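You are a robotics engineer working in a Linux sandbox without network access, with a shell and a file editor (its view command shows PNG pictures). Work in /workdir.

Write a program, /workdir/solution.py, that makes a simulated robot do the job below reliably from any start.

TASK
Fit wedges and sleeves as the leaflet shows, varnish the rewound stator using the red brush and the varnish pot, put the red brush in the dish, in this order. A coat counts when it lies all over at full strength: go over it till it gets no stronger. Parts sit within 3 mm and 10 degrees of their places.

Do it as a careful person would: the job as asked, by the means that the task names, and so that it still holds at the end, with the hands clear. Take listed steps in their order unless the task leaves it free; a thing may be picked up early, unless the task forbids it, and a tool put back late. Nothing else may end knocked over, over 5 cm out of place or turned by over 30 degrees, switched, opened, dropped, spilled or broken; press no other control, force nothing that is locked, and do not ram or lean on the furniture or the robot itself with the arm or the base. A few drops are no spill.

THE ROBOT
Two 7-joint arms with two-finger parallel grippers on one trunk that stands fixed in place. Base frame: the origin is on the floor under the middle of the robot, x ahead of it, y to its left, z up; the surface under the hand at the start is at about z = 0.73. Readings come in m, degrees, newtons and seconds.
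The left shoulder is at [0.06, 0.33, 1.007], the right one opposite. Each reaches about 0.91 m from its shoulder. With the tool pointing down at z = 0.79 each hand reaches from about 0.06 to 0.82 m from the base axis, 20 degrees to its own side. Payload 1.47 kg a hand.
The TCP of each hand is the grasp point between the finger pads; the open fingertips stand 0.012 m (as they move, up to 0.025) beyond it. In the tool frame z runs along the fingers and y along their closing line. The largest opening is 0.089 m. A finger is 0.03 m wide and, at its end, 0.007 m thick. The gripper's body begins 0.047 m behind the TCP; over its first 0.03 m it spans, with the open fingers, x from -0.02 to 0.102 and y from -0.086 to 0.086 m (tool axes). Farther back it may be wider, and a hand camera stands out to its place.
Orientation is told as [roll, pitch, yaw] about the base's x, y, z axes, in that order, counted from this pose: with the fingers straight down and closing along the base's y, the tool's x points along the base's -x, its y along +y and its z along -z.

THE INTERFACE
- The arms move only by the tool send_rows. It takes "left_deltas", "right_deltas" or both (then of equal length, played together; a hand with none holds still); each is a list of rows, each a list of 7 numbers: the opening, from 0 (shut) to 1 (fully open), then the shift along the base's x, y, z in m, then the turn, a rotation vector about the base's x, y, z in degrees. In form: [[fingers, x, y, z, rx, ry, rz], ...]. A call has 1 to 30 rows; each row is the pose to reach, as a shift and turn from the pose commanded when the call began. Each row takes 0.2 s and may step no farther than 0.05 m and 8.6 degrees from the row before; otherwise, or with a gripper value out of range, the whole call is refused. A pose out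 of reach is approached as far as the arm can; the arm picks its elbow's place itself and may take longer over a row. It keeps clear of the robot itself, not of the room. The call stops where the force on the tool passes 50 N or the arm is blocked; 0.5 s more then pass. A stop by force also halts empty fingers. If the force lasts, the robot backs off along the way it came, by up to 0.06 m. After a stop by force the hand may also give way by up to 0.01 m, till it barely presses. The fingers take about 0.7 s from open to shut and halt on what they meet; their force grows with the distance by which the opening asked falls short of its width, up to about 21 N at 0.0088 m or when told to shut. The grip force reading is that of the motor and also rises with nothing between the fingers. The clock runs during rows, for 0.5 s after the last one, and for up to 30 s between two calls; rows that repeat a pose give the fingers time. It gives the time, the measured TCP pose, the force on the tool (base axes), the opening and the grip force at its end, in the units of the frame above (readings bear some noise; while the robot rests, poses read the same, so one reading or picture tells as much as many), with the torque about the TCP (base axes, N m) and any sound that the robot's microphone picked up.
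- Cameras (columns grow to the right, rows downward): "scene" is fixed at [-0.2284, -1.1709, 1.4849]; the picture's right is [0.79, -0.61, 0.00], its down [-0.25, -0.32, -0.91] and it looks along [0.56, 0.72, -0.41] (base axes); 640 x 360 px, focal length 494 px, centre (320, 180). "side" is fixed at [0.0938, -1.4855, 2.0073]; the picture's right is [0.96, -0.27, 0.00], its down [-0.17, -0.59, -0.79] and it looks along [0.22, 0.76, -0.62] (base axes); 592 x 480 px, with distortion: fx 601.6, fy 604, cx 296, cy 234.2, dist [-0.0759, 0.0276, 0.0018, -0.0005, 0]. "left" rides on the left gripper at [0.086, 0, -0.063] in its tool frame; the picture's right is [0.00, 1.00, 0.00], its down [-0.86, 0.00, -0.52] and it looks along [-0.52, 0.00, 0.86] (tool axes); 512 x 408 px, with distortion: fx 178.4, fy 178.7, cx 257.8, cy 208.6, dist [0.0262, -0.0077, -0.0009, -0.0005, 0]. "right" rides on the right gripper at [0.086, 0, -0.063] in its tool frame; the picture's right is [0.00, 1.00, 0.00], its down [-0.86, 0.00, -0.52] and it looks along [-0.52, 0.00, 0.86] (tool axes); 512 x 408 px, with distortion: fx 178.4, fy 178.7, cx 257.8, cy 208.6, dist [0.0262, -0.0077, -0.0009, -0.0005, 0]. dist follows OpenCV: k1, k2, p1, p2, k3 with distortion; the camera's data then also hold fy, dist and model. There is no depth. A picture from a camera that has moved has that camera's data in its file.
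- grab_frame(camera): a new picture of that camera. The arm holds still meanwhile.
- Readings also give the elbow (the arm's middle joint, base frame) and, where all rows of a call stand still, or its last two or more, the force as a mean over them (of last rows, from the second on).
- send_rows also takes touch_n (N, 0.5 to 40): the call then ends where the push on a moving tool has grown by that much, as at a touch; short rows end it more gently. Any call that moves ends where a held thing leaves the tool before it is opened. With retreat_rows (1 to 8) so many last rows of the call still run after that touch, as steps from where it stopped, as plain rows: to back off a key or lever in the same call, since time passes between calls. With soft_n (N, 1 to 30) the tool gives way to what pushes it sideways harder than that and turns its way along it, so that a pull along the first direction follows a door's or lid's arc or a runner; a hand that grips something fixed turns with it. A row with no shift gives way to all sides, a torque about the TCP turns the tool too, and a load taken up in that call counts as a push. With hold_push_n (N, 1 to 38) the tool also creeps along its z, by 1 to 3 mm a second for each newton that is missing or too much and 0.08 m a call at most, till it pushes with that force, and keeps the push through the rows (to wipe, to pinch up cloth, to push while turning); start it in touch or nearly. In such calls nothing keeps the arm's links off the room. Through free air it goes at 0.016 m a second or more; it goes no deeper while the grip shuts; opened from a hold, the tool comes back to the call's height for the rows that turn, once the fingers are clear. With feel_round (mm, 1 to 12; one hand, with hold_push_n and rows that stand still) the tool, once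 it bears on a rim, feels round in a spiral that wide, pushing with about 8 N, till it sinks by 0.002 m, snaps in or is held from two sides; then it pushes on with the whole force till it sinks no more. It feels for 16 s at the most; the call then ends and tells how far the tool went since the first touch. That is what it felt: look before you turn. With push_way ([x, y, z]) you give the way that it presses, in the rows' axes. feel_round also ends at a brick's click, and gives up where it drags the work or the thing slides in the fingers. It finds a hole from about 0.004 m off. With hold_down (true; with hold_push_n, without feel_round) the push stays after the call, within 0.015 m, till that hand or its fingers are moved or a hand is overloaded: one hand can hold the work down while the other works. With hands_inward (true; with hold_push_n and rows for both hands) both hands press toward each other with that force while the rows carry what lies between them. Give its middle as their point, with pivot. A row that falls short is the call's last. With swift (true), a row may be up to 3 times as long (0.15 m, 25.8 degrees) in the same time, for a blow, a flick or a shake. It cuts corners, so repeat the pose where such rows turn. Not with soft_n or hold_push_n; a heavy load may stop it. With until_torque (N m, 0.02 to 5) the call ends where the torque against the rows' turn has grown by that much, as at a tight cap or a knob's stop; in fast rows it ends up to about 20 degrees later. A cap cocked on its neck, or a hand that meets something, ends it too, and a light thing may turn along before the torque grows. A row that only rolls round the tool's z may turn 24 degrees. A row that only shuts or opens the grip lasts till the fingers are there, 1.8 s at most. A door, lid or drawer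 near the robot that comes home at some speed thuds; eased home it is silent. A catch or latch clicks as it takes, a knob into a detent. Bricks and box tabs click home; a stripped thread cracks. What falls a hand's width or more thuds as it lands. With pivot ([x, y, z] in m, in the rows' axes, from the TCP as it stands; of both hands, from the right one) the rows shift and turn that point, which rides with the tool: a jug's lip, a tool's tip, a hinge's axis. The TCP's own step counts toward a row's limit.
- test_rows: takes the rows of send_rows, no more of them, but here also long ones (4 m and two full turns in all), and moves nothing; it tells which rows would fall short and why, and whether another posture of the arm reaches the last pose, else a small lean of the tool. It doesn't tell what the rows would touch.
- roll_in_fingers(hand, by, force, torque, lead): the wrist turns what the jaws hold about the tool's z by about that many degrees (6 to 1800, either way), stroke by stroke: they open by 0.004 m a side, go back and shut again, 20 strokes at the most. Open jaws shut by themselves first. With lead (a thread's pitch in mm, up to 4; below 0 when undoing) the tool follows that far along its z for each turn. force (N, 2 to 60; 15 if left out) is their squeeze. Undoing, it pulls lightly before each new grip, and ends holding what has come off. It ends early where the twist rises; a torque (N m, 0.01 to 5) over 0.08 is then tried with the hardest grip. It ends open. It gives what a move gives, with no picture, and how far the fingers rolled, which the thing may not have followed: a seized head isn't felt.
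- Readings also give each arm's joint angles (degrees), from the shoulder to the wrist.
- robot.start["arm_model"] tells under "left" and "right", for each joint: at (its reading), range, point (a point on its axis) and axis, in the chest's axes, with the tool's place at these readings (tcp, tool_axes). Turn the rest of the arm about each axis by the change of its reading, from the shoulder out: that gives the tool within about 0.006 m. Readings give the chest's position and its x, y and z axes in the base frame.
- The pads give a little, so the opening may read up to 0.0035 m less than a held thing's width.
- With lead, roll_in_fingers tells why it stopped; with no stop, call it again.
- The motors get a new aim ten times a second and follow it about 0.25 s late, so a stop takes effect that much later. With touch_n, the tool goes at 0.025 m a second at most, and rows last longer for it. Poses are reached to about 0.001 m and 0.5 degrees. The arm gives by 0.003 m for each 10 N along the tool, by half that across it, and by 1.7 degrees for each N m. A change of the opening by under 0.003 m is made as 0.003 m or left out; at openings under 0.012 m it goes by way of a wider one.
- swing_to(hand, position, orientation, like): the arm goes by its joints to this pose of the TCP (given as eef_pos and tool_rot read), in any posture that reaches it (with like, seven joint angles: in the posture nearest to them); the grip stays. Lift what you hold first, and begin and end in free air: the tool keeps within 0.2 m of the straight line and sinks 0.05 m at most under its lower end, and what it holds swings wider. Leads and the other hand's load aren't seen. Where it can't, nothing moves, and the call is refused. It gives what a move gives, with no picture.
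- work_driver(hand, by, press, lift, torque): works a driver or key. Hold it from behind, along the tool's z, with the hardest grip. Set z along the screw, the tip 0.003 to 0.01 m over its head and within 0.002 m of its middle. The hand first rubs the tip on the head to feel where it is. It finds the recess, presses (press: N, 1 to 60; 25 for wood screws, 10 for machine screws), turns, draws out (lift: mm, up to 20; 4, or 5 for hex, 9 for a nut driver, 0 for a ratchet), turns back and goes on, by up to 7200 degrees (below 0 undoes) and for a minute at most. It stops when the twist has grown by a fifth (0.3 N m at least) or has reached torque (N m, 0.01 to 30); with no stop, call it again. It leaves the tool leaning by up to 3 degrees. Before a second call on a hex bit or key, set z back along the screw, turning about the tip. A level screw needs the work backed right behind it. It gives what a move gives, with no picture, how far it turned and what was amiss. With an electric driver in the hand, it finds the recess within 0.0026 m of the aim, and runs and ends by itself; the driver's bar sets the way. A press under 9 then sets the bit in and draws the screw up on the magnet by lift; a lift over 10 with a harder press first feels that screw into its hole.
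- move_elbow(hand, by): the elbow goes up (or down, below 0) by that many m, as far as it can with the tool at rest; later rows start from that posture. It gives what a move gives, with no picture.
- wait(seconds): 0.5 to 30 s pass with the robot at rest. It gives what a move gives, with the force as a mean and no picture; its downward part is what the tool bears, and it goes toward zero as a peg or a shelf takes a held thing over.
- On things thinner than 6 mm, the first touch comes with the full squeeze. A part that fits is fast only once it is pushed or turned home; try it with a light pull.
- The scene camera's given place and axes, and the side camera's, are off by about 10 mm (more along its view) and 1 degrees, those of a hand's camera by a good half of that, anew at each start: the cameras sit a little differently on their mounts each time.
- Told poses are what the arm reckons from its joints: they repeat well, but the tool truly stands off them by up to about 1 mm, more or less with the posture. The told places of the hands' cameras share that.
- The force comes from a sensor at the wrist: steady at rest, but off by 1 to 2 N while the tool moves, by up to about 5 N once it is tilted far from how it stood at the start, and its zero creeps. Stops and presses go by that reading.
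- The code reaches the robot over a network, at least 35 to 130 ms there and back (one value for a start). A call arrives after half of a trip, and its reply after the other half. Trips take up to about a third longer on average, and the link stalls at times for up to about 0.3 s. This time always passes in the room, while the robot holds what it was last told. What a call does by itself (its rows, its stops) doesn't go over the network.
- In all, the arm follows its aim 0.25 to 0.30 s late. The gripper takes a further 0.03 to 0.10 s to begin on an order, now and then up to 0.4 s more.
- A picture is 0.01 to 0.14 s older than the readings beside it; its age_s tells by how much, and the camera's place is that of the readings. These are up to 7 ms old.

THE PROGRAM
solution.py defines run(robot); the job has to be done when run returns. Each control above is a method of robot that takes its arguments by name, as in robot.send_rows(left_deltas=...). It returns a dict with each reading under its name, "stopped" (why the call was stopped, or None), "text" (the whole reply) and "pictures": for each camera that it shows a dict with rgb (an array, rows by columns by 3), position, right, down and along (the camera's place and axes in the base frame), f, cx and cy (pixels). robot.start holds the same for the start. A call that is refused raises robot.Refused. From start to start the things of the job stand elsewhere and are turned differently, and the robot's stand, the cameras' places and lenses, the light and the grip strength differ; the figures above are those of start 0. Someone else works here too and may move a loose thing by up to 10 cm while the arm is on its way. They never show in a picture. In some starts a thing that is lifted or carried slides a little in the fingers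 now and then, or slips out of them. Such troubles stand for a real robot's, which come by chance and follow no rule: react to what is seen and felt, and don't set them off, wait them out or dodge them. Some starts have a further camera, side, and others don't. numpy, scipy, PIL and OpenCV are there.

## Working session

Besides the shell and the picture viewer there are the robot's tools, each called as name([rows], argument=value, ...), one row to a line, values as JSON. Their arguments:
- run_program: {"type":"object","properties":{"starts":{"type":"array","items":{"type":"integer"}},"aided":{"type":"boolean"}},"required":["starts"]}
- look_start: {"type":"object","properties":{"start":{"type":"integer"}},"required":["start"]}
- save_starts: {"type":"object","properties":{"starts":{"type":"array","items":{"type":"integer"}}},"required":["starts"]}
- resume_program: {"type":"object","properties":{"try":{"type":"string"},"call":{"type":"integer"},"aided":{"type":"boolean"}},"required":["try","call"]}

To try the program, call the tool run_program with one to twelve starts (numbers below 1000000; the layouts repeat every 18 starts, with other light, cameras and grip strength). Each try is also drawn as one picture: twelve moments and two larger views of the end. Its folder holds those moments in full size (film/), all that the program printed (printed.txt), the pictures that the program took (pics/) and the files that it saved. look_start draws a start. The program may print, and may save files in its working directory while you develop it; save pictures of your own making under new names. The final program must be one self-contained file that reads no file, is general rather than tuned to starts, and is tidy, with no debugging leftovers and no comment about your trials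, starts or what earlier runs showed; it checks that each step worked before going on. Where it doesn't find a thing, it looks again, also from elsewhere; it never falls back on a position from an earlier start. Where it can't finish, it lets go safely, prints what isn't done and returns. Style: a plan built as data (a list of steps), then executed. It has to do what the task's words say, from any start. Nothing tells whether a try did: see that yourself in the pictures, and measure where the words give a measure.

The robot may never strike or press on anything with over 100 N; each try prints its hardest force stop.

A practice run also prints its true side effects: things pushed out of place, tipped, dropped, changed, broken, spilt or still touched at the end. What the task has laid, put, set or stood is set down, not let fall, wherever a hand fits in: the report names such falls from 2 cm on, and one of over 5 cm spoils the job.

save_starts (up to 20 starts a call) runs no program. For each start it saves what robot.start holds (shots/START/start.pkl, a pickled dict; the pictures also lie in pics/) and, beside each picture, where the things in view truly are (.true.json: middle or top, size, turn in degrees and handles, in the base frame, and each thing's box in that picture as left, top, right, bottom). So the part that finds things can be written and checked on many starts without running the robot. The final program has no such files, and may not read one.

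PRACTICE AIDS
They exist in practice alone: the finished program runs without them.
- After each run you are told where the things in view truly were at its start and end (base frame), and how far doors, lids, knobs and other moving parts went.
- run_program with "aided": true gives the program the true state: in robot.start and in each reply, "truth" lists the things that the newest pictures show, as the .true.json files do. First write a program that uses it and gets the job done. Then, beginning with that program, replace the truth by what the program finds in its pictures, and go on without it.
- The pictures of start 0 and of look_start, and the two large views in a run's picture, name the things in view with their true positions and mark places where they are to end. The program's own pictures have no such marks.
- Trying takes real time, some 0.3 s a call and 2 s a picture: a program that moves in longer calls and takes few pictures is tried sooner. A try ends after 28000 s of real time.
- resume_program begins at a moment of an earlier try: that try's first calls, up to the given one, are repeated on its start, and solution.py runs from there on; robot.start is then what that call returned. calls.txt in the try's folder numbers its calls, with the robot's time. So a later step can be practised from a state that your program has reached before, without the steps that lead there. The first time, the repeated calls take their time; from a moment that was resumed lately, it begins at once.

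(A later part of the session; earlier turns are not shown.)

```bash
cd /workdir; cat src/a_base.py src/b_stator.py
```

```text
"""Wedge, sleeve and varnish a rewound stator.

The left hand fits the wedges and sleeves, the right hand works the brush.
All things are found in the pictures of the two hand cameras.
Lengths are in metres and angles in degrees, in the robot's base frame.
"""
from collections import namedtuple

import cv2
import numpy as np
from numpy.lib.stride_tricks import sliding_window_view
from scipy.optimize import least_squares, linear_sum_assignment
from scipy.spatial.transform import Rotation

# ------------------------------------------------------------------ the robot
SHOULDER = {"left": np.array([0.06, 0.33, 1.007]), "right": np.array([0.06, -0.33, 1.007])}
WRIST_BEHIND, WRIST_ASIDE = 0.247, 0.076    # the wrist's centre, from the TCP
UPPER_ARM, UPPER_ARM_KINK, FOREARM, FOREARM_KINK = 0.2977, 10.16, 0.3512, 12.75
STRETCH_RANGE = (0.24, 0.632)               # usable distance from shoulder to wrist
FULL_GAP = 0.0887
FINGERTIP, FINGER_HALF = 0.0245, 0.015      # end of the shut fingers beyond the TCP; half their width
CAMERA_IN_TOOL = np.array([0.086, 0.0, -0.063])
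UP, CLOSING = np.array([0.0, 0.0, 1.0]), np.array([0.0, 1.0, 0.0])    # of the base; of the tool


class Trouble(Exception):
    """A step did not go as planned."""


# ------------------------------------------------------------------- geometry
def wrap(angle):
    return (angle + 180.0) % 360.0 - 180.0


def unit(vector):
    return vector / np.linalg.norm(vector, axis=-1, keepdims=True)


def toward(azimuth):
    """Level unit vector(s) in that direction."""
    a = np.radians(azimuth)
    return np.stack([np.cos(a), np.sin(a), np.zeros_like(a)], -1)


def azimuth_of(vector):
    return np.degrees(np.arctan2(vector[..., 1], vector[..., 0]))


def at_height(point, z):
    return np.array([point[0], point[1], z])


def level_distance(a, b):
    return np.linalg.norm((np.asarray(a) - b)[..., :2], axis=-1)


def tool_axes(heading, lean):
    """Tool axes (columns) with the camera toward `heading` and the fingers leaning that way."""
    return Rotation.from_euler("ZY", [heading, -lean], degrees=True).as_matrix() * [1, -1, -1]


def plumb(lean):
    """The way(s) straight down, in the frame of a tool that leans so."""
    a = np.radians(lean)
    return np.stack([-np.sin(a), np.zeros_like(a), np.cos(a)], -1)


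class Pose(namedtuple("Pose", "position heading lean")):
    """A pose of the TCP in which the fingers close along a level line."""

    @property
    def axes(self):
        return tool_axes(self.heading, self.lean)

    @property
    def roll_pitch_yaw(self):
        return [0.0, float(self.lean), float(wrap(self.heading + 180.0))]

    @classmethod
    def putting(cls, in_tool, place, heading, lean):
        """The pose that brings the tool point `in_tool` to `place`."""
        return cls(place - tool_axes(heading, lean) @ in_tool, heading, lean)

    def shifted(self, shift):
        return self._replace(position=self.position + shift)

    def to_base(self, in_tool):
        return self.position + in_tool @ self.axes.T


def gripper_boxes(gap):
    """Low and high corners, in the tool frame, of boxes that hold the gripper."""
    half = gap / 2
    boxes = [[(-FINGER_HALF, -half - 0.008, 0.012), (FINGER_HALF, half + 0.008, FINGERTIP)],
             [(-FINGER_HALF, -half - 0.013, -0.016), (FINGER_HALF, half + 0.013, 0.012)],
             [(-FINGER_HALF, -half - 0.035, -0.03), (FINGER_HALF, half + 0.035, -0.016)],
             [(-FINGER_HALF, -half / 1.5 - 0.058, -0.047), (FINGER_HALF, half / 1.5 + 0.058, -0.03)],
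             [(-0.036, -0.056, -0.25), (0.036, 0.056, -0.047)],
             [(-0.055, -0.02, -0.12), (0.0, 0.02, -0.078)],
             [(0.0, -0.025, -0.10), (0.107, 0.025, -0.063)]]
    return np.moveaxis(np.array(boxes), 1, 0)


def clearance(pose, gap, obstacles):
    """Least distance between the gripper and these points."""
    low, high = gripper_boxes(gap)
    points = ((obstacles - pose.position) @ pose.axes)[:, None]
    return np.linalg.norm(np.maximum(0, np.maximum(low - points, points - high)), axis=-1).min()


def corner(a, b, opposite):
    """The angle between the sides a and b of a triangle."""
    return np.degrees(np.arccos(np.clip((a * a + b * b - opposite ** 2) / (2 * a * b), -1, 1)))


# Distance from shoulder to wrist, the angles of the wrist's three joints, and all seven joints as they read.
Posture = namedtuple("Posture", "stretch bend swivel twist joints")


# ------------------------------------------------------------------- pictures
class View:
    """One picture of a hand camera. Colours are scaled so that the table reads about (1, 1, 1)."""

    def __init__(self, picture, arm):
        self.rgb = (picture["rgb"] / arm.table_colour).astype(np.float32)
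        self.matrix = np.array([[picture["f"], 0, picture["cx"]],
                                [0, picture.get("fy", picture["f"]), picture["cy"]], [0, 0, 1]])
        self.distortion = np.array(picture.get("dist", np.zeros(5)), float)
        axes = np.array([picture["right"], picture["down"], picture["along"]]).T
        self.told = np.array(picture["position"]), Rotation.from_matrix(axes).as_matrix()
        self.hand, self.gap = (arm.position, arm.axes), arm.gap
        self.remount(arm.mount)
        self.clear = self.clear_of_gripper()

    def clear_of_gripper(self):
        """1 where the picture shows the room, 0 where it may show the gripper."""
        clear = np.ones(self.rgb.shape[:2], np.float32)
        half, end = self.gap / 2, FINGERTIP - 0.0125 * (self.gap / FULL_GAP) ** 2
        for side in (-1, 1):
            inner = side * (half - 0.002) if self.gap > 0.012 else 0.0
            outlines = [[(inner, end + 0.002), (side * (half + 0.010), end + 0.002),
                         (side * (half + 0.017), 0.012), (side * (half + 0.017), -0.02), (inner, -0.02)],
                        [(inner, -0.008), (side * (half + 0.02), -0.008), (side * (half / 1.5 + 0.062), -0.036),
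                         (side * (half / 1.5 + 0.062), -0.05), (0.0, -0.05)],
                        [(0.0, -0.04), (side * 0.1, -0.04), (side * 0.1, -0.06), (0.0, -0.06)]]
            for outline in outlines:
                corners = np.array([(x, y, z) for x in (-0.017, 0.018) for y, z in outline])
                pixels = self.project(self.to_base(corners))
                cv2.fillConvexPoly(clear, cv2.convexHull(np.round(pixels).astype(np.int32)), 0)
        return cv2.erode(clear, np.ones((7, 7)), borderValue=0)

    def remount(self, mount):
        """`mount`: the camera's shift and turn (radians) from its told place, in its own axes."""
        position, axes = self.told
        self.position = position + axes @ mount[:3]
        self.axes = axes @ Rotation.from_rotvec(mount[3:]).as_matrix()

    @property
    def in_tool(self):
        position, axes = self.hand
        return (self.position - position) @ axes

    def to_base(self, in_tool):
        """Where points of the tool frame are at the moment of the picture."""
        position, axes = self.hand
        return position + in_tool @ axes.T

    def project(self, points):
        local = (points - self.position) @ self.axes
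        depth = np.maximum(local[..., 2], 1e-3)
        x, y = np.clip(local[..., 0] / depth, -1.9, 1.9), np.clip(local[..., 1] / depth, -1.9, 1.9)
        k1, k2, p1, p2, k3 = self.distortion
        r2 = x * x + y * y
        radial = 1 + r2 * (k1 + r2 * (k2 + r2 * k3))
        u = x * radial + 2 * p1 * x * y + p2 * (r2 + 2 * x * x)
        v = y * radial + 2 * p2 * x * y + p1 * (r2 + 2 * y * y)
        return np.stack([u, v], -1) * np.diag(self.matrix)[:2] + self.matrix[:2, 2]

    def ray(self, pixel):
        flat = cv2.undistortPoints(np.array([[pixel]], float), self.matrix, self.distortion)[0, 0]
        return unit(self.axes @ np.append(flat, 1.0))

    def sample(self, image, points):
        """What `image` (this picture, or a map made of it) shows at these points."""
        pixels = self.project(points).astype(np.float32)
        grid = pixels.reshape(-1, pixels.shape[-2], 2)
        values = cv2.remap(image, grid, None, cv2.INTER_LINEAR)
        return values.reshape(pixels.shape[:-1] + image.shape[2:])


# --------------------------------------------------------------------- motion
class Arm:
    ROW_SHIFT, ROW_TURN = 0.045, 8.0

    def __init__(self, robot, side):
        self.robot, self.side = robot, side
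        self.mount, self.table_colour = np.zeros(6), np.ones(3)
        self.read(robot.start)
        self.opening = self.gap

    def read(self, reply):
        """Takes over the readings of a reply and returns why the call was stopped, if it was."""
        turn = Rotation.from_euler("xyz", reply[self.side + "_tool_rot"], degrees=True)
        self.position = np.array(reply[self.side + "_eef_pos"])
        self.axes = turn.as_matrix() * [-1, 1, -1]
        self.force = np.array(reply[self.side + "_force"])
        self.gap = reply[self.side + "_finger_gap"]
        return reply["stopped"]

    @property
    def pose(self):
        lean = np.degrees(np.arctan2(self.axes[2, 0], -self.axes[2, 2]))
        return Pose(self.position, azimuth_of(self.axes[:, 1]) + 90.0, lean)

    def to_base(self, in_tool):
        return self.position + in_tool @ self.axes.T

    def outward(self, point):
        return azimuth_of(point - SHOULDER[self.side])

    def posture(self, pose):
        """How the arm stands at this pose with its elbow up."""
        shoulder, axes = SHOULDER[self.side], pose.axes
        along = axes[:, 2]
        behind = pose.position - WRIST_BEHIND * along - shoulder
        forearm = toward(azimuth_of(behind))
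        for _ in range(4):
            across = unit(forearm - (forearm @ along) * along + 1e-9)
            wrist = behind - WRIST_ASIDE * across
            stretch, plane = np.linalg.norm(wrist), azimuth_of(wrist)
            rise = np.degrees(np.arcsin(wrist[2] / stretch))
            slope = np.radians(rise - corner(stretch, FOREARM, UPPER_ARM) - FOREARM_KINK)
            forearm = np.cos(slope) * toward(plane) + np.sin(slope) * UP
        left = toward(plane + 90.0)
        bend = np.degrees(np.arccos(np.clip(forearm @ along, -1, 1)))
        swivel = np.degrees(np.arctan2(along @ left, along @ np.cross(left, forearm)))
        twist = np.degrees(np.arctan2(across @ axes[:, 1], across @ axes[:, 0]))
        mirror = 1.0 if self.side == "right" else -1.0
        joints = [mirror * plane, 90.0 - rise - corner(stretch, UPPER_ARM, FOREARM) - UPPER_ARM_KINK, 0.0,
                  180.0 - corner(UPPER_ARM, FOREARM, stretch) + UPPER_ARM_KINK + FOREARM_KINK,
                  mirror * swivel, bend, -mirror * twist]
        return Posture(stretch, bend, swivel, twist, np.array(joints))

    def slack(self, pose):
        """How far the pose is from the arm's limits: about 1 where it is easy, below 0 where it is out of bounds."""
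        stretch, bend, swivel, twist, _ = self.posture(pose)
        return min((STRETCH_RANGE[1] + 0.008 - stretch) / 0.035, (stretch - STRETCH_RANGE[0] + 0.015) / 0.06,
                   (bend - 14) / 22, (124 - abs(swivel)) / 30, (170 - abs(twist)) / 42)

    def within_reach(self, pose):
        """The pose, drawn toward the shoulder as far as needed."""
        while (self.posture(pose).stretch > STRETCH_RANGE[1]
               and level_distance(pose.position, SHOULDER[self.side]) > 0.3):
            pose = pose.shifted(-0.004 * toward(self.outward(pose.position)))
        return pose

    def path(self, start, end, step=ROW_SHIFT, turn_step=ROW_TURN):
        """Poses in even steps from `start` to `end`; the wrist turns the way its joint allows."""
        turn = wrap(end.heading - start.heading)
        turn += 360.0 * np.round((self.posture(end).twist - self.posture(start).twist - turn) / 360.0)
        tilt, shift = end.lean - start.lean, end.position - start.position
        count = int(max(np.linalg.norm(shift) / step, np.hypot(turn, tilt) / turn_step)) + 1
        return [Pose(start.position + t * shift, start.heading + t * turn, start.lean + t * tilt)
                for t in np.arange(1, count + 1) / count]

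    def rows(self, poses):
        return [(pose.position - self.position).tolist()
                + Rotation.from_matrix(pose.axes @ self.axes.T).as_rotvec(degrees=True).tolist() for pose in poses]

    def call(self, control, **arguments):
        """Works a control of the robot and returns why it was stopped, if it was."""
        try:
            return self.read(getattr(self.robot, control)(**arguments))
        except self.robot.Refused as refusal:
            raise Trouble(str(refusal)) from refusal

    def send(self, rows, **options):
        """`rows`: shifts and turns. The fingers go to their opening meanwhile."""
        opening = float(np.clip(self.opening / FULL_GAP, 0, 1))
        return self.call("send_rows", **{self.side + "_deltas": [[opening, *row] for row in rows]}, **options)

    def shift(self, shifts, **options):
        """Goes through these shifts from the pose that the arm was last told."""
        return self.send([[*map(float, shift), 0.0, 0.0, 0.0] for shift in shifts], **options)

    def rest(self):
        """Lets the arm come to rest, and returns the force on the tool."""
        self.call("wait", seconds=0.5)
        return self.force

    def set_fingers(self, opening):
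        self.opening = opening
        self.shift(np.zeros((4, 3)))

    def move(self, *waypoints, row_shift=ROW_SHIFT, **options):
        """Goes through the waypoints in free air."""
        waypoints = list(waypoints)
        for _ in range(4 * len(waypoints) + 4):
            legs = [self.path(a, b, row_shift) for a, b in zip([self.pose] + waypoints, waypoints)]
            rows = self.rows(sum(legs, []) + waypoints[-1:])
            askew = np.array(self.rows([self.pose])[0][3:])
            if np.linalg.norm(askew) > 0.55:
                count = int(np.linalg.norm(askew) / self.ROW_TURN) + 1
                legs[0] = [self.pose] * count + legs[0]
                rows = [[0.0] * 3 + (askew * (k + 1) / count).tolist() for k in range(count)] + rows
            count = min(30, sum(np.cumprod([abs(row[5]) < 160 for row in rows])))
            stopped = self.send(rows[:count], **options)
            if stopped:
                raise Trouble(stopped)
            if count == len(rows):
                break
            passed = np.searchsorted(np.cumsum([len(leg) for leg in legs]), count, "right")
            waypoints = waypoints[min(passed, len(waypoints) - 1):]
        last = self.rows(waypoints[-1:])[0]
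        if np.linalg.norm(last[:3]) > 0.006 or np.linalg.norm(last[3:]) > 3:
            raise Trouble(f"the {self.side} arm does not get to its pose")

    def travel(self, *waypoints):
        """Goes far, high over the things, by the joints: so the elbow stays up and off the walls."""
        for waypoint in waypoints:
            for pose in self.path(self.pose, waypoint, 0.14, 50.0):
                pose = self.within_reach(pose)
                stopped = self.call("swing_to", hand=self.side, position=pose.position.tolist(),
                                    orientation=pose.roll_pitch_yaw, like=self.posture(pose).joints.tolist())
                if stopped:
                    raise Trouble(stopped)

    def settle(self, pose, point=np.zeros(3), within=0.0005):
        """Corrects what a move has left, till the tool point `point` stands where the pose has it."""
        for _ in range(3):
            if level_distance(self.position + self.axes @ point, pose.to_base(point)) < within:
                return
            self.move(pose)

    def feel_along(self, shift, force):
        """Goes slowly by `shift`; true if a touch ended that."""
        count = min(30, int(np.linalg.norm(shift) / 0.001) + 1)
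        return bool(self.shift(np.linspace(shift / count, shift, count), touch_n=force))

    def look(self):
        self.rest()
        return View(self.robot.grab_frame(camera=self.side)["pictures"][self.side], self)

    def pose_to_see(self, target, height, twist, lean, slant=12.0):
        """A pose with the camera at `height` and `target` in the part of the picture that the fingers leave free."""
        heading = self.outward(target) + twist
        camera = at_height(target, height) + (height - target[2]) * np.tan(np.radians(slant - lean)) * toward(heading)
        return self.within_reach(Pose.putting(CAMERA_IN_TOOL, camera, heading, lean))



# ----------------------------------------------------------------- the things
TABLE = 0.7305
WORK_AREA = (np.array([0.24, -0.60]), np.array([1.0, 0.56]))

# The stator. Angles count from the first slot of the leaflet; the odd slots come wedged.
CORE_TOP, COIL_TOP = 0.8195, 0.8455
BORE, CHANNEL, COPPER_END, SLOT_WIDTH = 0.047, (0.050, 0.0537), 0.058, 0.0067
SLOT_COUNT, SLOT_RADIUS, WEDGE_PROUD = 18, 0.0519, 0.0075
COIL_BAND, HOUSING = (0.059, 0.083), 0.093
LEAD_RADIUS, COLLAR_TOP, LEAD_TOP = 0.112, 0.835, 0.891
LEADS = ((42.0, "yellow"), (74.0, "blue"), (106.0, "yellow"), (138.0, "blue"))

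# Mixes of red, green and blue that are about 0 on grey, wood and card, and about 1 on that colour.
TINTS = {"red": (1.0, -2.0, 1.0), "copper": (2.0, -3.0, 1.0), "yellow": (-1.5, 2.5, -1.0), "blue": (-1.2, 0.2, 1.0)}


def tint(view, name):
    """Map of how strongly each pixel has that colour."""
    return view.rgb @ np.float32(TINTS[name]) / (view.rgb.mean(-1) + 0.15)


def level_grid(low, high, z, step):
    x, y = np.meshgrid(np.arange(low[0], high[0] + step / 2, step), np.arange(low[1], high[1] + step / 2, step),
                       indexing="ij")
    return np.stack([x, y, np.full_like(x, z)], -1)


def square_round(centre, half, step):
    return level_grid(centre - half, centre + half, centre[2], step)


def peak(scores):
    """Index (with fractions) and value of the best score."""
    index = np.array(np.unravel_index(scores.argmax(), scores.shape))
    best, fine = scores[tuple(index)], index.astype(float)
    for axis, step in enumerate(np.eye(scores.ndim, dtype=int)):
        if 0 < index[axis] < scores.shape[axis] - 1:
            before, after = scores[tuple(index - step)], scores[tuple(index + step)]
            fine[axis] += (after - before) / (2 * (2 * best - before - after) + 1e-9)
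    return fine, best


def slide(values, weights):
    """The weighted sum of the map round each of its points."""
    padded = np.pad(np.float32(values), len(weights) // 2, mode="edge")
    return cv2.matchTemplate(padded, np.float32(weights), cv2.TM_CCORR)


def table_colour_in(views):
    """The commonest colour on the work area."""
    grid = level_grid((0.42, -0.55), (0.80, 0.50), TABLE, 0.005)
    colours = np.concatenate([view.sample(view.rgb, grid)[view.sample(view.clear, grid) > 0.99] for view in views])
    colours = colours[(colours.min(1) > 40) & (colours.max(1) < 250)]
    chroma = np.log(colours[:, [0, 2]] / colours[:, 1:2])
    counts = np.histogram2d(*chroma.T, 80, [[-0.4, 0.4], [-0.5, 0.3]])[0]
    commonest = (peak(cv2.GaussianBlur(counts, (0, 0), 1.5))[0] + 0.5) * 0.01 + [-0.4, -0.5]
    return np.median(colours[np.linalg.norm(chroma - commonest, axis=1) < 0.03], 0)


def plan_map(views, feature, grid, masks):
    """Mean of a feature over the views that show each grid point within their mask."""
    weights = np.array([view.sample(mask, grid) for view, mask in zip(views, masks)])
    values = np.array([view.sample(feature(view).astype(np.float32), grid) for view in views])
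    return (values * weights).sum(0) / (weights.sum(0) + 1e-3)


# ------------------------------------------------------------ seeing the stator
class Stator(namedtuple("Stator", "centre yaw")):
    """`centre`: where the axis meets the top of the core."""

    def point(self, angle, radius, z=CORE_TOP):
        rise = np.multiply.outer(np.asarray(z) - CORE_TOP, UP)
        return self.centre + np.asarray(radius)[..., None] * toward(self.yaw + np.asarray(angle)) + rise

    def slot(self, number):
        return self.point(number * 360.0 / SLOT_COUNT, SLOT_RADIUS)

    def coils(self):
        """Points on the top of the coils and the housing."""
        round_it = np.arange(0.0, 360.0, 3.0)[:, None]
        radii, heights = np.array([0.060, 0.065, 0.072, 0.083, HOUSING]), np.array([COIL_TOP] * 4 + [0.83])
        return self.point(round_it, radii, heights).reshape(-1, 3)

    def leads(self, but=None):
        """Points on the leads."""
        angles = np.array([angle for angle, _ in LEADS if angle != but])[:, None]
        return self.point(angles, LEAD_RADIUS, np.linspace(0.80, LEAD_TOP, 16)).reshape(-1, 3)

    def body(self):
        """Points all over its outside."""
        housing = self.point(np.arange(0.0, 360.0, 8.0)[:, None], HOUSING, np.linspace(TABLE, 0.83, 8))
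        return np.vstack([self.coils(), self.leads(), housing.reshape(-1, 3)])


def spot_coils(views):
    """Rough centre of the ring of copper coils, or None."""
    step = 0.003
    grid = level_grid(*WORK_AREA, COIL_TOP - 0.006, step)
    copper = plan_map(views, lambda view: np.clip(tint(view, "copper") - 0.3, 0, 0.5) * 2, grid,
                      [view.clear for view in views])
    radius = np.linalg.norm(square_round(np.zeros(3), 36 * step, step), axis=-1)
    band, beside = (radius > COIL_BAND[0]) & (radius < COIL_BAND[1]), (radius < 0.04) | (abs(radius - 0.1) < 0.008)
    index, score = peak(slide(copper, band / band.sum() - beside / beside.sum()))
    return np.append(WORK_AREA[0] + index * step, CORE_TOP) if score > 0.35 else None


def spot_slots(view, near):
    """The stator as one close view shows it, with its turn known up to a slot's pitch; and the score."""
    step, size, search = 0.0006, 100, 30
    grid = square_round(near, (size + search) * step, step)
    steel = np.clip(view.rgb[..., 2] / (view.rgb[..., 0] + 0.05), 0.3, 1.0)
    steel, seen = view.sample(steel, grid), view.sample(view.clear, grid)
    offsets = square_round(np.zeros(3), size * step, step)
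    ring = abs(np.linalg.norm(offsets, axis=-1) - 0.054) < 0.004
    waves = np.radians(SLOT_COUNT * azimuth_of(offsets))
    plain, cosine, sine = (cv2.matchTemplate((steel - 0.65) * seen, np.float32(ring * pattern / ring.sum()), cv2.TM_CCORR)
                           for pattern in (1.0, -np.cos(waves), -np.sin(waves)))
    index, score = peak(np.hypot(cosine, sine) + 0.3 * plain)
    i, j = np.round(index).astype(int)
    yaw = np.degrees(np.arctan2(sine[i, j], cosine[i, j])) / SLOT_COUNT
    return Stator(near + np.append(index - search, 0) * step, yaw), score


def turn_by_leads(views, stators):
    """The stators turned by whole slots till the coloured leads are where they belong, or None if that isn't clear."""
    pitch = 360.0 / SLOT_COUNT
    first = stators[0].yaw
    stators = [stator._replace(yaw=first + (stator.yaw - first + pitch / 2) % pitch - pitch / 2) for stator in stators]
    turns, heights = np.arange(SLOT_COUNT) * pitch, np.linspace(COLLAR_TOP - 0.012, COLLAR_TOP - 0.002, 4)
    scores = np.zeros(SLOT_COUNT)
    for view, stator in zip(views, stators):
        for angle, colour in LEADS:
            points = stator.point(angle + turns[:, None], LEAD_RADIUS, heights[None, :])
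            colours = cv2.dilate(np.clip(tint(view, colour), 0, 0.7) * view.clear, np.ones((3, 3)))
            scores += view.sample(colours, points).mean(1)
    second, best = np.sort(scores)[-2:]
    if best < 1.3 * second:
        return None
    return [stator._replace(yaw=stator.yaw + turns[scores.argmax()]) for stator in stators]


def slot_patterns(view, stator, number, wedged, step, size):
    """Orthonormal patterns of which the picture of a slot is made, whatever the light on its faces."""
    radial = toward(stator.yaw + number * 360.0 / SLOT_COUNT)
    along, across = np.mgrid[-size:size + 1, -size:size + 1] * step
    radius = along + SLOT_RADIUS + 0.001

    def box(low, high, width, shift=(0.0, 0.0)):
        inside = np.minimum(np.minimum(radius - shift[0] - low, high - radius + shift[0]), width / 2 - abs(across - shift[1]))
        return np.clip(inside / step + 0.5, 0, 1)

    sight = stator.slot(number) - view.position
    faces = [np.clip((BORE - np.hypot(radius, across)) / step + 0.5, 0, 1),
             np.maximum(box(*CHANNEL, SLOT_WIDTH), box(BORE, CHANNEL[1], 0.002)), box(CHANNEL[1], COPPER_END, SLOT_WIDTH)]
    if wedged:
        slant = np.array([sight @ radial, sight @ np.cross(UP, radial)]) / -sight[2]
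        wedge = [box(SLOT_RADIUS - 0.0015, SLOT_RADIUS + 0.0015, 0.006, slant * h) for h in np.linspace(0, WEDGE_PROUD, 8)]
        faces = [face * (1 - np.max(wedge, 0)) for face in faces] + [wedge[-1], np.max(wedge, 0) - wedge[-1]]
    blur = 0.7 * np.linalg.norm(sight) / view.matrix[0, 0] / step
    patterns = [np.ones_like(along), along, across] + [cv2.GaussianBlur(face, (0, 0), blur) for face in faces]
    return np.float32(np.linalg.qr(np.reshape(patterns, (len(patterns), -1)).T)[0])


def slot_pixel(view, stator, number, wedged, search):
    """Where the picture shows a slot that is expected within `search` of its place, or None."""
    step, size = 0.0004, 17
    margin = int(search / step)
    radial = toward(stator.yaw + number * 360.0 / SLOT_COUNT)
    frame = np.array([radial, np.cross(UP, radial)]) * step
    offsets = np.moveaxis(np.mgrid[-size - margin:size + margin + 1, -size - margin:size + margin + 1], 0, -1)
    grid = stator.slot(number) + 0.001 * radial + offsets @ frame
    if view.sample(view.clear, grid[margin:-margin, margin:-margin]).min() < 0.5:
        return None
    windows = sliding_window_view(view.sample(view.rgb, grid), (2 * size + 1,) * 2, (0, 1))
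    windows = windows.reshape(*windows.shape[:3], -1)
    parts = ((windows @ slot_patterns(view, stator, number, wedged, step, size)) ** 2).sum(2)
    index, explained = peak(parts[..., 3:].sum(-1) / ((windows ** 2).sum((2, 3)) - parts[..., :3].sum(-1) + 1e-6))
    if explained < 0.7 or abs(index - margin).max() > margin - 1:
        return None
    return view.project(stator.slot(number) + (index - margin) @ frame)


def slot_sightings(view, stator, wedged, search=0.0025):
    """Numbers of the slots that a view shows, and their pixels."""
    pixels = {number: slot_pixel(view, stator, number, number in wedged, search) for number in range(SLOT_COUNT)}
    numbers = [number for number, pixel in pixels.items() if pixel is not None]
    return np.array(numbers), np.reshape([pixels[number] for number in numbers], (-1, 2))


def calibrate(views, near, wedged):
    """The camera's true mount and the stator's place, from close views with the hand turned differently; or None."""
    spotted = [(view, *spot_slots(view, near)) for view in views]
    spotted = [(view, stator) for view, stator, score in spotted if score > 0.05]
    if len(spotted) < 3:
        return None
    views, guesses = zip(*spotted)
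    guesses = turn_by_leads(views, guesses)
    if guesses is None:
        return None
    # Unknowns: the mount, the stator's centre and turn, and how far each view stands off its told place.
    expected = np.concatenate([np.zeros(6), near, [guesses[0].yaw], np.zeros(3 * len(views))])
    spread = np.array([0.005, 0.005, 0.009] + [0.008] * 3 + [0.05, 0.05, 0.001, 5.0] + [0.0004] * 3 * len(views))

    def misfit(change):
        values = expected + change * spread
        errors = [change]
        for view, (numbers, pixels), shift in zip(views, sightings, values[10:].reshape(-1, 3)):
            view.remount(values[:6])
            errors.append((view.project(Stator(values[6:9] + shift, values[9]).slot(numbers)) - pixels).ravel() / 0.3)
        return np.concatenate(errors)

    change = np.zeros(len(expected))
    for search in (0.006, 0.002):
        sightings = [slot_sightings(view, stator, wedged, search) for view, stator in zip(views, guesses)]
        change = least_squares(misfit, change, loss="soft_l1", f_scale=1.5).x
        errors, values = misfit(change)[len(change):], expected + change * spread
        guesses = [Stator(values[6:9] + shift, values[9]) for shift in values[10:].reshape(-1, 3)]
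    DBG.update(n=[len(s[0]) for s in sightings], e=errors*.3, sight=sightings, views=views, sh=values[10:])
    if len(errors) < 60 or np.median(abs(errors)) > 1.5 or abs(change).max() > 6:
        return None
    return values[:6], Stator(values[6:9], values[9])


def refit(view, stator, wedged):
    """The stator shifted to where a close view shows it, or None if it isn't near its place."""
    numbers, pixels = slot_sightings(view, stator, wedged, 0.004)
    if len(numbers) < 4:
        return None

    def misfit(change):
        moved = Stator(stator.centre + np.append(change[:2], 0) / 1000, stator.yaw + change[2])
        return np.append((view.project(moved.slot(numbers)) - pixels).ravel(), change[2])

    fit = least_squares(misfit, np.zeros(3), loss="soft_l1", f_scale=0.3)
    DBG['refit'] = (len(numbers), fit.x.round(2), round(float(np.median(abs(fit.fun))), 2))
    if np.median(abs(fit.fun)) > 0.7 or abs(fit.x[2]) > 1.5:
        return None
    return Stator(stator.centre + np.append(fit.x[:2], 0) / 1000, stator.yaw + fit.x[2])
DBG = {}
```

```bash
cd /workdir; cat src/c_rods.py src/d_things.py
```

```text
# ------------------------------------------------- seeing wedges and sleeves
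# `stands`: the heights between which the part shows in its rack; `widths`: across its faces;
# `least`: how clearly it has to show.
Kind = namedtuple("Kind", "name colour length widths stands least")
WEDGE = Kind("wedge", "red", 0.064, (0.006, 0.003), (0.760, 0.800), 0.13)
SLEEVES = {colour: Kind(colour + " sleeve", colour, 0.042, (0.008, 0.008), (0.742, 0.782), least)
           for colour, least in (("yellow", 0.3), ("blue", 0.14))}
CHAMFER = 0.001
Rod = namedtuple("Rod", "top down score")     # the upper end, the unit vector to the lower end, how clearly it shows


def past_stator(view, stator):
    """1 where neither gripper nor stator is in the picture."""
    clear = view.clear.copy()
    round_it = np.arange(0.0, 360.0, 15.0)
    bodies = [stator.point(round_it[:, None], HOUSING + 0.003, np.array([TABLE, COIL_TOP - 0.01]))]
    for angle, _ in LEADS:
        bodies.append(stator.point(angle + np.array([-4.0, 4.0])[:, None, None],
                                   np.array([HOUSING, LEAD_RADIUS + 0.008])[:, None], np.array([0.79, COLLAR_TOP + 0.003])))
        bodies.append(stator.point(angle + np.array([-3.0, 3.0])[:, None, None],
                                   LEAD_RADIUS + np.array([-0.006, 0.006])[:, None], np.array([COLLAR_TOP, LEAD_TOP])))
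    for body in bodies:
        pixels = np.round(view.project(body.reshape(-1, 3))).astype(np.int32)
        cv2.fillConvexPoly(clear, cv2.convexHull(pixels), 0)
    return clear


def streaks(view, colour):
    """Map of the narrow things of that colour."""
    return cv2.morphologyEx(np.clip(tint(view, colour), 0, None), cv2.MORPH_TOPHAT, np.ones((17, 17)))


def find_rods(views, kind, stator, area, slopes=((0, 0), (0.09, 0), (-0.09, 0), (0, 0.09), (0, -0.09))):
    """The parts of this kind that stand in the area (two corners), the clearest first."""
    step = 0.0015
    maps = [(view, streaks(view, kind.colour), past_stator(view, stator)) for view in views]
    grid = level_grid(*area, 0.0, step)
    heights = np.linspace(kind.stands[0] + 0.008, kind.stands[1] - 0.004, 4)
    layers = [np.dstack([cv2.GaussianBlur(np.minimum(strength, 0.6), (0, 0), 1.0), clear]) for _, strength, clear in maps]
    scores = np.zeros(grid.shape[:2], np.float32)
    for slope in slopes:
        votes, voters = np.zeros((2, *grid.shape[:2]), np.float32)
        for view, layer in zip(views, layers):
            samples = [view.sample(layer, grid + np.append((z - heights.mean()) * np.array(slope), z)) for z in heights]
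            value, seen = np.moveaxis(np.min(samples, 0), -1, 0)
            votes += np.log(value + 0.02) * (seen > 0.99)
            voters += seen > 0.99
        scores = np.maximum(scores, np.exp(votes / np.maximum(voters, 1)) * (voters >= 2))
    scores = cv2.GaussianBlur(scores, (0, 0), 0.7)
    summits = np.argwhere((scores == cv2.dilate(scores, np.ones((19, 19)))) & (scores > kind.least))
    rods = [Rod(*fit_rod(maps, kind, grid[i, j]), scores[i, j] / kind.least) for i, j in summits]
    return sorted(rods, key=lambda rod: -rod.score)


def fit_rod(maps, kind, near):
    """Upper end and direction of the line near that place that runs best along the middle of the streaks."""
    heights = np.linspace(kind.stands[0] + 0.008, kind.stands[1] - 0.005, 6)
    rises = heights - heights.mean()
    offsets = np.linspace(-1, 1, 25) * (kind.widths[0] / 2 + 0.005)
    middle, slope = near[:2], np.zeros(2)
    for _ in range(3):
        line = np.column_stack([middle + rises[:, None] * slope, heights])
        equations, errors = [np.diag([0.4, 0.4, 0.002, 0.002])], [np.append(0.4 * (near[:2] - middle), -0.002 * slope)]
        for view, strength, clear in maps:
            sight = unit(line.mean(0) - view.position)
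            aside = np.cross(sight, np.append(slope, 1.0))
            trust = np.clip(np.linalg.norm(aside) * 2.5, 0, 1)
            aside = unit(aside)
            cuts = line[:, None] + offsets[:, None] * aside
            profiles = view.sample(strength, cuts)
            weights = np.clip(profiles - 0.3 * profiles.max(1, keepdims=True), 0, None)
            usable = trust * (profiles.max(1) > 0.15) * (view.sample(clear, cuts).min(1) > 0.99)
            equations.append(np.column_stack([np.tile(aside[:2], (6, 1)), np.outer(rises, aside[:2])]) * usable[:, None])
            errors.append(weights @ offsets / (weights.sum(1) + 1e-6) * usable)
        change = np.linalg.lstsq(np.vstack(equations), np.concatenate(errors), rcond=None)[0]
        middle, slope = middle + change[:2], slope + change[2:]
    top = np.append(middle + (kind.stands[1] - heights.mean()) * slope, kind.stands[1])
    return top, -unit(np.append(slope, 1.0))


def spot_rack(views, kinds, stator):
    """Rough middle of the parts of these kinds, or None."""
    rods = [rod for kind in kinds for rod in find_rods(views, kind, stator, WORK_AREA, slopes=[(0, 0)])]
    if not rods:
        return None
    tops = np.array([rod.top for rod in rods])
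    close = level_distance(tops[:, None], tops) < 0.115
    group = tops[close[(close @ np.array([rod.score - 0.9 for rod in rods])).argmax()]]
    return (group.mean(0) + np.median(group, 0)) / 2


def rod_is_there(view, kind, rod):
    """Whether the picture shows the part where it is expected."""
    down = np.linspace(0.004, 0.03, 8)[:, None, None] * rod.down
    aside = np.linspace(-0.002, 0.002, 3)[:, None] * unit(np.cross(rod.top - view.position, rod.down))
    return np.median(view.sample(streaks(view, kind.colour), rod.top + down + aside).max(1)) > 0.2


class Hold(namedtuple("Hold", "kind tip gap lean")):
    """How a part sits in the hand.

    `tip`: the middle of its free end (tool frame); `gap`: its width between the pads;
    `lean`: that of the hand when the part hangs straight down.
    """

    @property
    def down(self):
        return plumb(self.lean)


def tip_offset(views, hold):
    """How far the free end of the held part lies ahead of its expected place, or None if it isn't seen.

    The views have different things behind the part. Sideways, the pads keep it in place.
    """
    step, ahead = 0.0003, plumb(hold.lean - 90.0)
    forward, across = np.arange(-0.016, 0.02, step), np.arange(-10, 11) * step
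    strip = hold.tip + forward[:, None, None] * ahead + across[:, None] * CLOSING
    colours = np.array([view.sample(view.rgb, view.to_base(strip)) for view in views])
    amount = colours @ np.float32(TINTS[hold.kind.colour])
    purity = cv2.blur((amount / (colours.mean(-1) + 0.15)).min(0), (5, 3))
    excess = np.clip(purity.max(1), 0, 0.3) - 0.15
    first = (excess > 0).argmax()
    end = first + np.cumsum(excess[first:]).argmax()
    if end - first < 8 or not 14 < end < len(forward) - 14:
        return None
    section = purity[end - 14:end - 4].mean(0)
    profile = amount[:, :, section > 0.7 * section.max()].mean(2)
    profile = profile[profile[:, end + 4:end + 14].max(1).argmin()]
    fall = np.clip(-np.diff(profile[end - 12:end + 10]), 0, None) ** 2
    edge = forward[end - 12] + step * (0.5 + np.arange(len(fall)) @ fall / (fall.sum() + 1e-9))
    return (edge + CHAMFER - (sum(hold.kind.widths) - hold.gap) / 2) * ahead


def is_fitted(view, kind, stator, number):
    """Whether a picture from above shows a part of this kind in its seat."""
    colours = tint(view, kind.colour)
    if kind is WEDGE:
        angles = (number + np.array([-1, 0, 1]))[:, None] * 360.0 / SLOT_COUNT + np.linspace(-2, 2, 5)
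        before, own, after = view.sample(colours, stator.point(angles, SLOT_RADIUS)).mean(1)
        DBG['fitted'] = round(float(2 * own / (before + after)), 2)
        return own > 0.66 * (before + after) / 2
    middle = stator.point(number, LEAD_RADIUS, np.linspace(COLLAR_TOP + 0.012, COLLAR_TOP + 0.038, 8))
    aside = np.linspace(-0.002, 0.002, 3)[:, None] * unit(np.cross(middle[0] - view.position, UP))
    DBG['fitted'] = round(float(np.median(view.sample(colours, middle[:, None] + aside).max(1))), 2)
    return np.median(view.sample(colours, middle[:, None] + aside).max(1)) > 0.3


# ------------------------------------------- seeing the brush, pot and dish
FEATURES = {"red": lambda view: np.clip(2.0 * tint(view, "red"), 0, 1),
            "yellow": lambda view: np.clip(2.0 * tint(view, "yellow"), 0, 1),
            "blue": lambda view: np.clip(2.0 * tint(view, "blue"), 0, 1),
            "straw": lambda view: np.clip(3.0 * (1 - view.rgb[..., 2] / (view.rgb[..., 1] + 0.02)), 0, 1),
            "white": lambda view: np.clip(1.6 * (view.rgb.min(-1) - 0.85), 0, 1),
            "dark": lambda view: np.clip(1.6 * (0.9 - view.rgb[..., 2]), 0, 1)}

# A patch of a thing as seen from above: a rounded box between `ends` that stands out from a margin round it.
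Patch = namedtuple("Patch", "feature weight ends half_width rounding margin")
# `height`: where the patches lie; `period`: the turn after which the thing looks the same; `least`: the score it needs.
Shape = namedtuple("Shape", "name height period least patches")
Place = namedtuple("Place", "centre yaw")

BRUSH_HALF, HANDLE_END, BRUSH_THICK = 0.078, 0.021, 0.013    # from its middle; its yaw points to the bristles
POT_RIM, POT_RADIUS, DIP_DEPTH = 0.792, 0.045, 0.755
DISH_FLOOR, DISH_HALF = 0.734, (0.095, 0.03)                # the room in it for the ends of the brush
BRUSH = Shape("brush", 0.741, 360, 0.55, (Patch("red", 0.7, (-BRUSH_HALF, HANDLE_END), 0.0085, 0.006, 0.012),
                                          Patch("white", 0.15, (0.022, 0.046), 0.013, 0.0, 0.008),
                                          Patch("straw", 0.15, (0.046, BRUSH_HALF), 0.013, 0.0, 0.008)))
POT = Shape("pot", POT_RIM, 0, 0.68, tuple(Patch(feature, 0.5, (-POT_RADIUS, POT_RADIUS), POT_RADIUS, POT_RADIUS, 0.015)
                                           for feature in ("dark", "straw")))
DISH = Shape("dish", 0.744, 180, 0.64, (Patch("white", 1.0, (-0.099, 0.099), 0.042, 0.01, 0.02),))


def lying(kind):
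    """The shape of a wedge or sleeve that lies flat."""
    patch = Patch(kind.colour, 1.0, (-kind.length / 2, kind.length / 2), kind.widths[0] / 2, 0.0, 0.009)
    return Shape(kind.name, TABLE + kind.widths[1], 180, 0.72, (patch,))


def likeness(values, patch, yaw, step):
    """How well the patch, so turned, matches the map at each place (a correlation, at most 1)."""
    size = int((np.hypot(np.abs(patch.ends).max(), patch.half_width) + patch.margin) / step) + 1
    offsets = np.moveaxis(np.mgrid[-size:size + 1, -size:size + 1], 0, -1) * step
    along, across = offsets @ toward(yaw)[:2] - np.mean(patch.ends), offsets @ toward(yaw + 90.0)[:2]
    beyond = np.array([abs(along) - np.ptp(patch.ends) / 2, abs(across) - patch.half_width]) + patch.rounding
    outside = np.linalg.norm(np.maximum(beyond, 0), axis=0) + np.minimum(beyond.max(0), 0) - patch.rounding
    inside, weights = np.clip(0.5 - outside / step, 0, 1), np.clip(0.5 - (outside - patch.margin) / step, 0, 1)
    weights /= weights.sum()
    pattern = inside - (inside * weights).sum()
    variance = slide(values ** 2, weights) - slide(values, weights) ** 2
    return slide(values, pattern * weights) / np.sqrt((pattern ** 2 * weights).sum() * (variance + 0.012))


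def match(views, shape, stator, low, high, step, yaws):
    """The best place of the shape in this area, at one of these yaws or between them; and its score."""
    grid = level_grid(low, high, shape.height, step)
    masks = [past_stator(view, stator) for view in views]
    maps = [plan_map(views, FEATURES[patch.feature], grid, masks) for patch in shape.patches]
    scores = np.array([sum(patch.weight * likeness(values, patch, yaw, step) for patch, values in zip(shape.patches, maps))
                       for yaw in yaws])
    index, score = peak(scores)
    centre = np.append(low + index[1:] * step, shape.height)
    return Place(centre, np.interp(index[0], range(len(yaws)), yaws)), score


def spot(views, shape, stator):
    """Rough place of a thing anywhere on the work area, or None."""
    place, score = match(views, shape, stator, *WORK_AREA, 0.004, np.arange(0.0, shape.period + 1, 10.0))
    DBG['spot'] = round(float(score), 2)
    return place if score > shape.least else None


def measure(view, shape, stator, near):
    """Exact place of a thing that a close view shows about as expected, or None."""
    yaws = near.yaw + np.arange(-15.0, 15.1, 2.5) if shape.period else [0.0]
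    place, score = match([view], shape, stator, near.centre[:2] - 0.135, near.centre[:2] + 0.135, 0.0015, yaws)
    DBG['measure'] = round(float(score), 2)
    in_range = level_distance(place.centre, near.centre) < 0.025 and (not shape.period or abs(place.yaw - near.yaw) < 14)
    return place if score > 0.45 * shape.least and in_range else None


def lies_in(brush, dish):
    ends = brush.centre - dish.centre + np.outer([-BRUSH_HALF, BRUSH_HALF], toward(brush.yaw))
    return np.all(abs(ends @ toward(dish.yaw + np.array([0.0, 90.0])).T) < DISH_HALF)


def expected_ends(view, hold):
    """The angles from the tool's z under which the camera should see the two ends of the held brush's red handle."""
    ends = hold.tip + np.outer([-2 * BRUSH_HALF, HANDLE_END - BRUSH_HALF], hold.down) - view.in_tool
    ends += np.outer([-0.0055, 0.006], plumb(hold.lean + 90.0))
    return np.degrees(np.arctan2(-ends[:, 0], ends[:, 2]))


def seen_ends(view):
    """The angles under which the picture shows those ends, or None."""
    step = 0.1
    points = view.in_tool * [1, 0, 1] + 0.13 * plumb(np.arange(0.0, 85.0, step))[:, None]
    r, g, b = view.sample(view.rgb, view.to_base(points + np.linspace(-0.003, 0.003, 7)[:, None] * CLOSING)).mean(1).T
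    red = np.clip((r - g - 2 * abs(g - b)) / ((r + g + b) / 3 + 0.15), 0, 0.5)    # leaves copper and varnish out
    rise = np.convolve(red, np.append(np.linspace(0.1, 1, 20), np.linspace(-1, -0.1, 20)) / 11, "same")
    # The handle is the unbroken run of red that passes between the pads, some 40 degrees from the tool's z.
    most = sliding_window_view(red, 15).max(1)
    start, end = 380 - (most[380::-1] < 0.33).argmax(), 430 + (most[420:] < 0.04).argmax()
    if not 230 < end - start < 480:
        return None
    (first, up), (last, down) = peak(rise[start:start + 50]), peak(-rise[end - 90:end])
    return (np.append(start + first, end - 90 + last) - 0.5) * step if min(up, down) > 0.12 else None


def coat_strength(view, stator):
    """How amber each field of the coils' top is (24 round by 2 across); NaN where glare hides it."""
    angles = (np.arange(24)[:, None] * 15.0 + np.linspace(2, 13, 12))[:, None, :, None]
    radii = (np.array([0.0635, 0.075])[:, None] + np.linspace(-0.004, 0.004, 9))[None, :, None, :]
    points = stator.point(angles, radii, COIL_TOP)
    colours = view.sample(view.rgb, points).reshape(24, 2, -1, 3)
    core = view.sample(view.rgb, stator.point(np.arange(360.0), np.array([[0.048], [0.052], [0.056]]))).mean((0, 1))
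    amber = (colours[..., 1] - colours[..., 2] * core[1] / core[2]) / core[1]
    dull = colours[..., 1] <= np.median(colours[..., 1], 2)[..., None]
    amber, glare = (np.array([amber, colours[..., 2] / core[2]]) * dull).sum(-1) / dull.sum(-1)
    return np.where(glare < 0.85, amber, np.nan)
```

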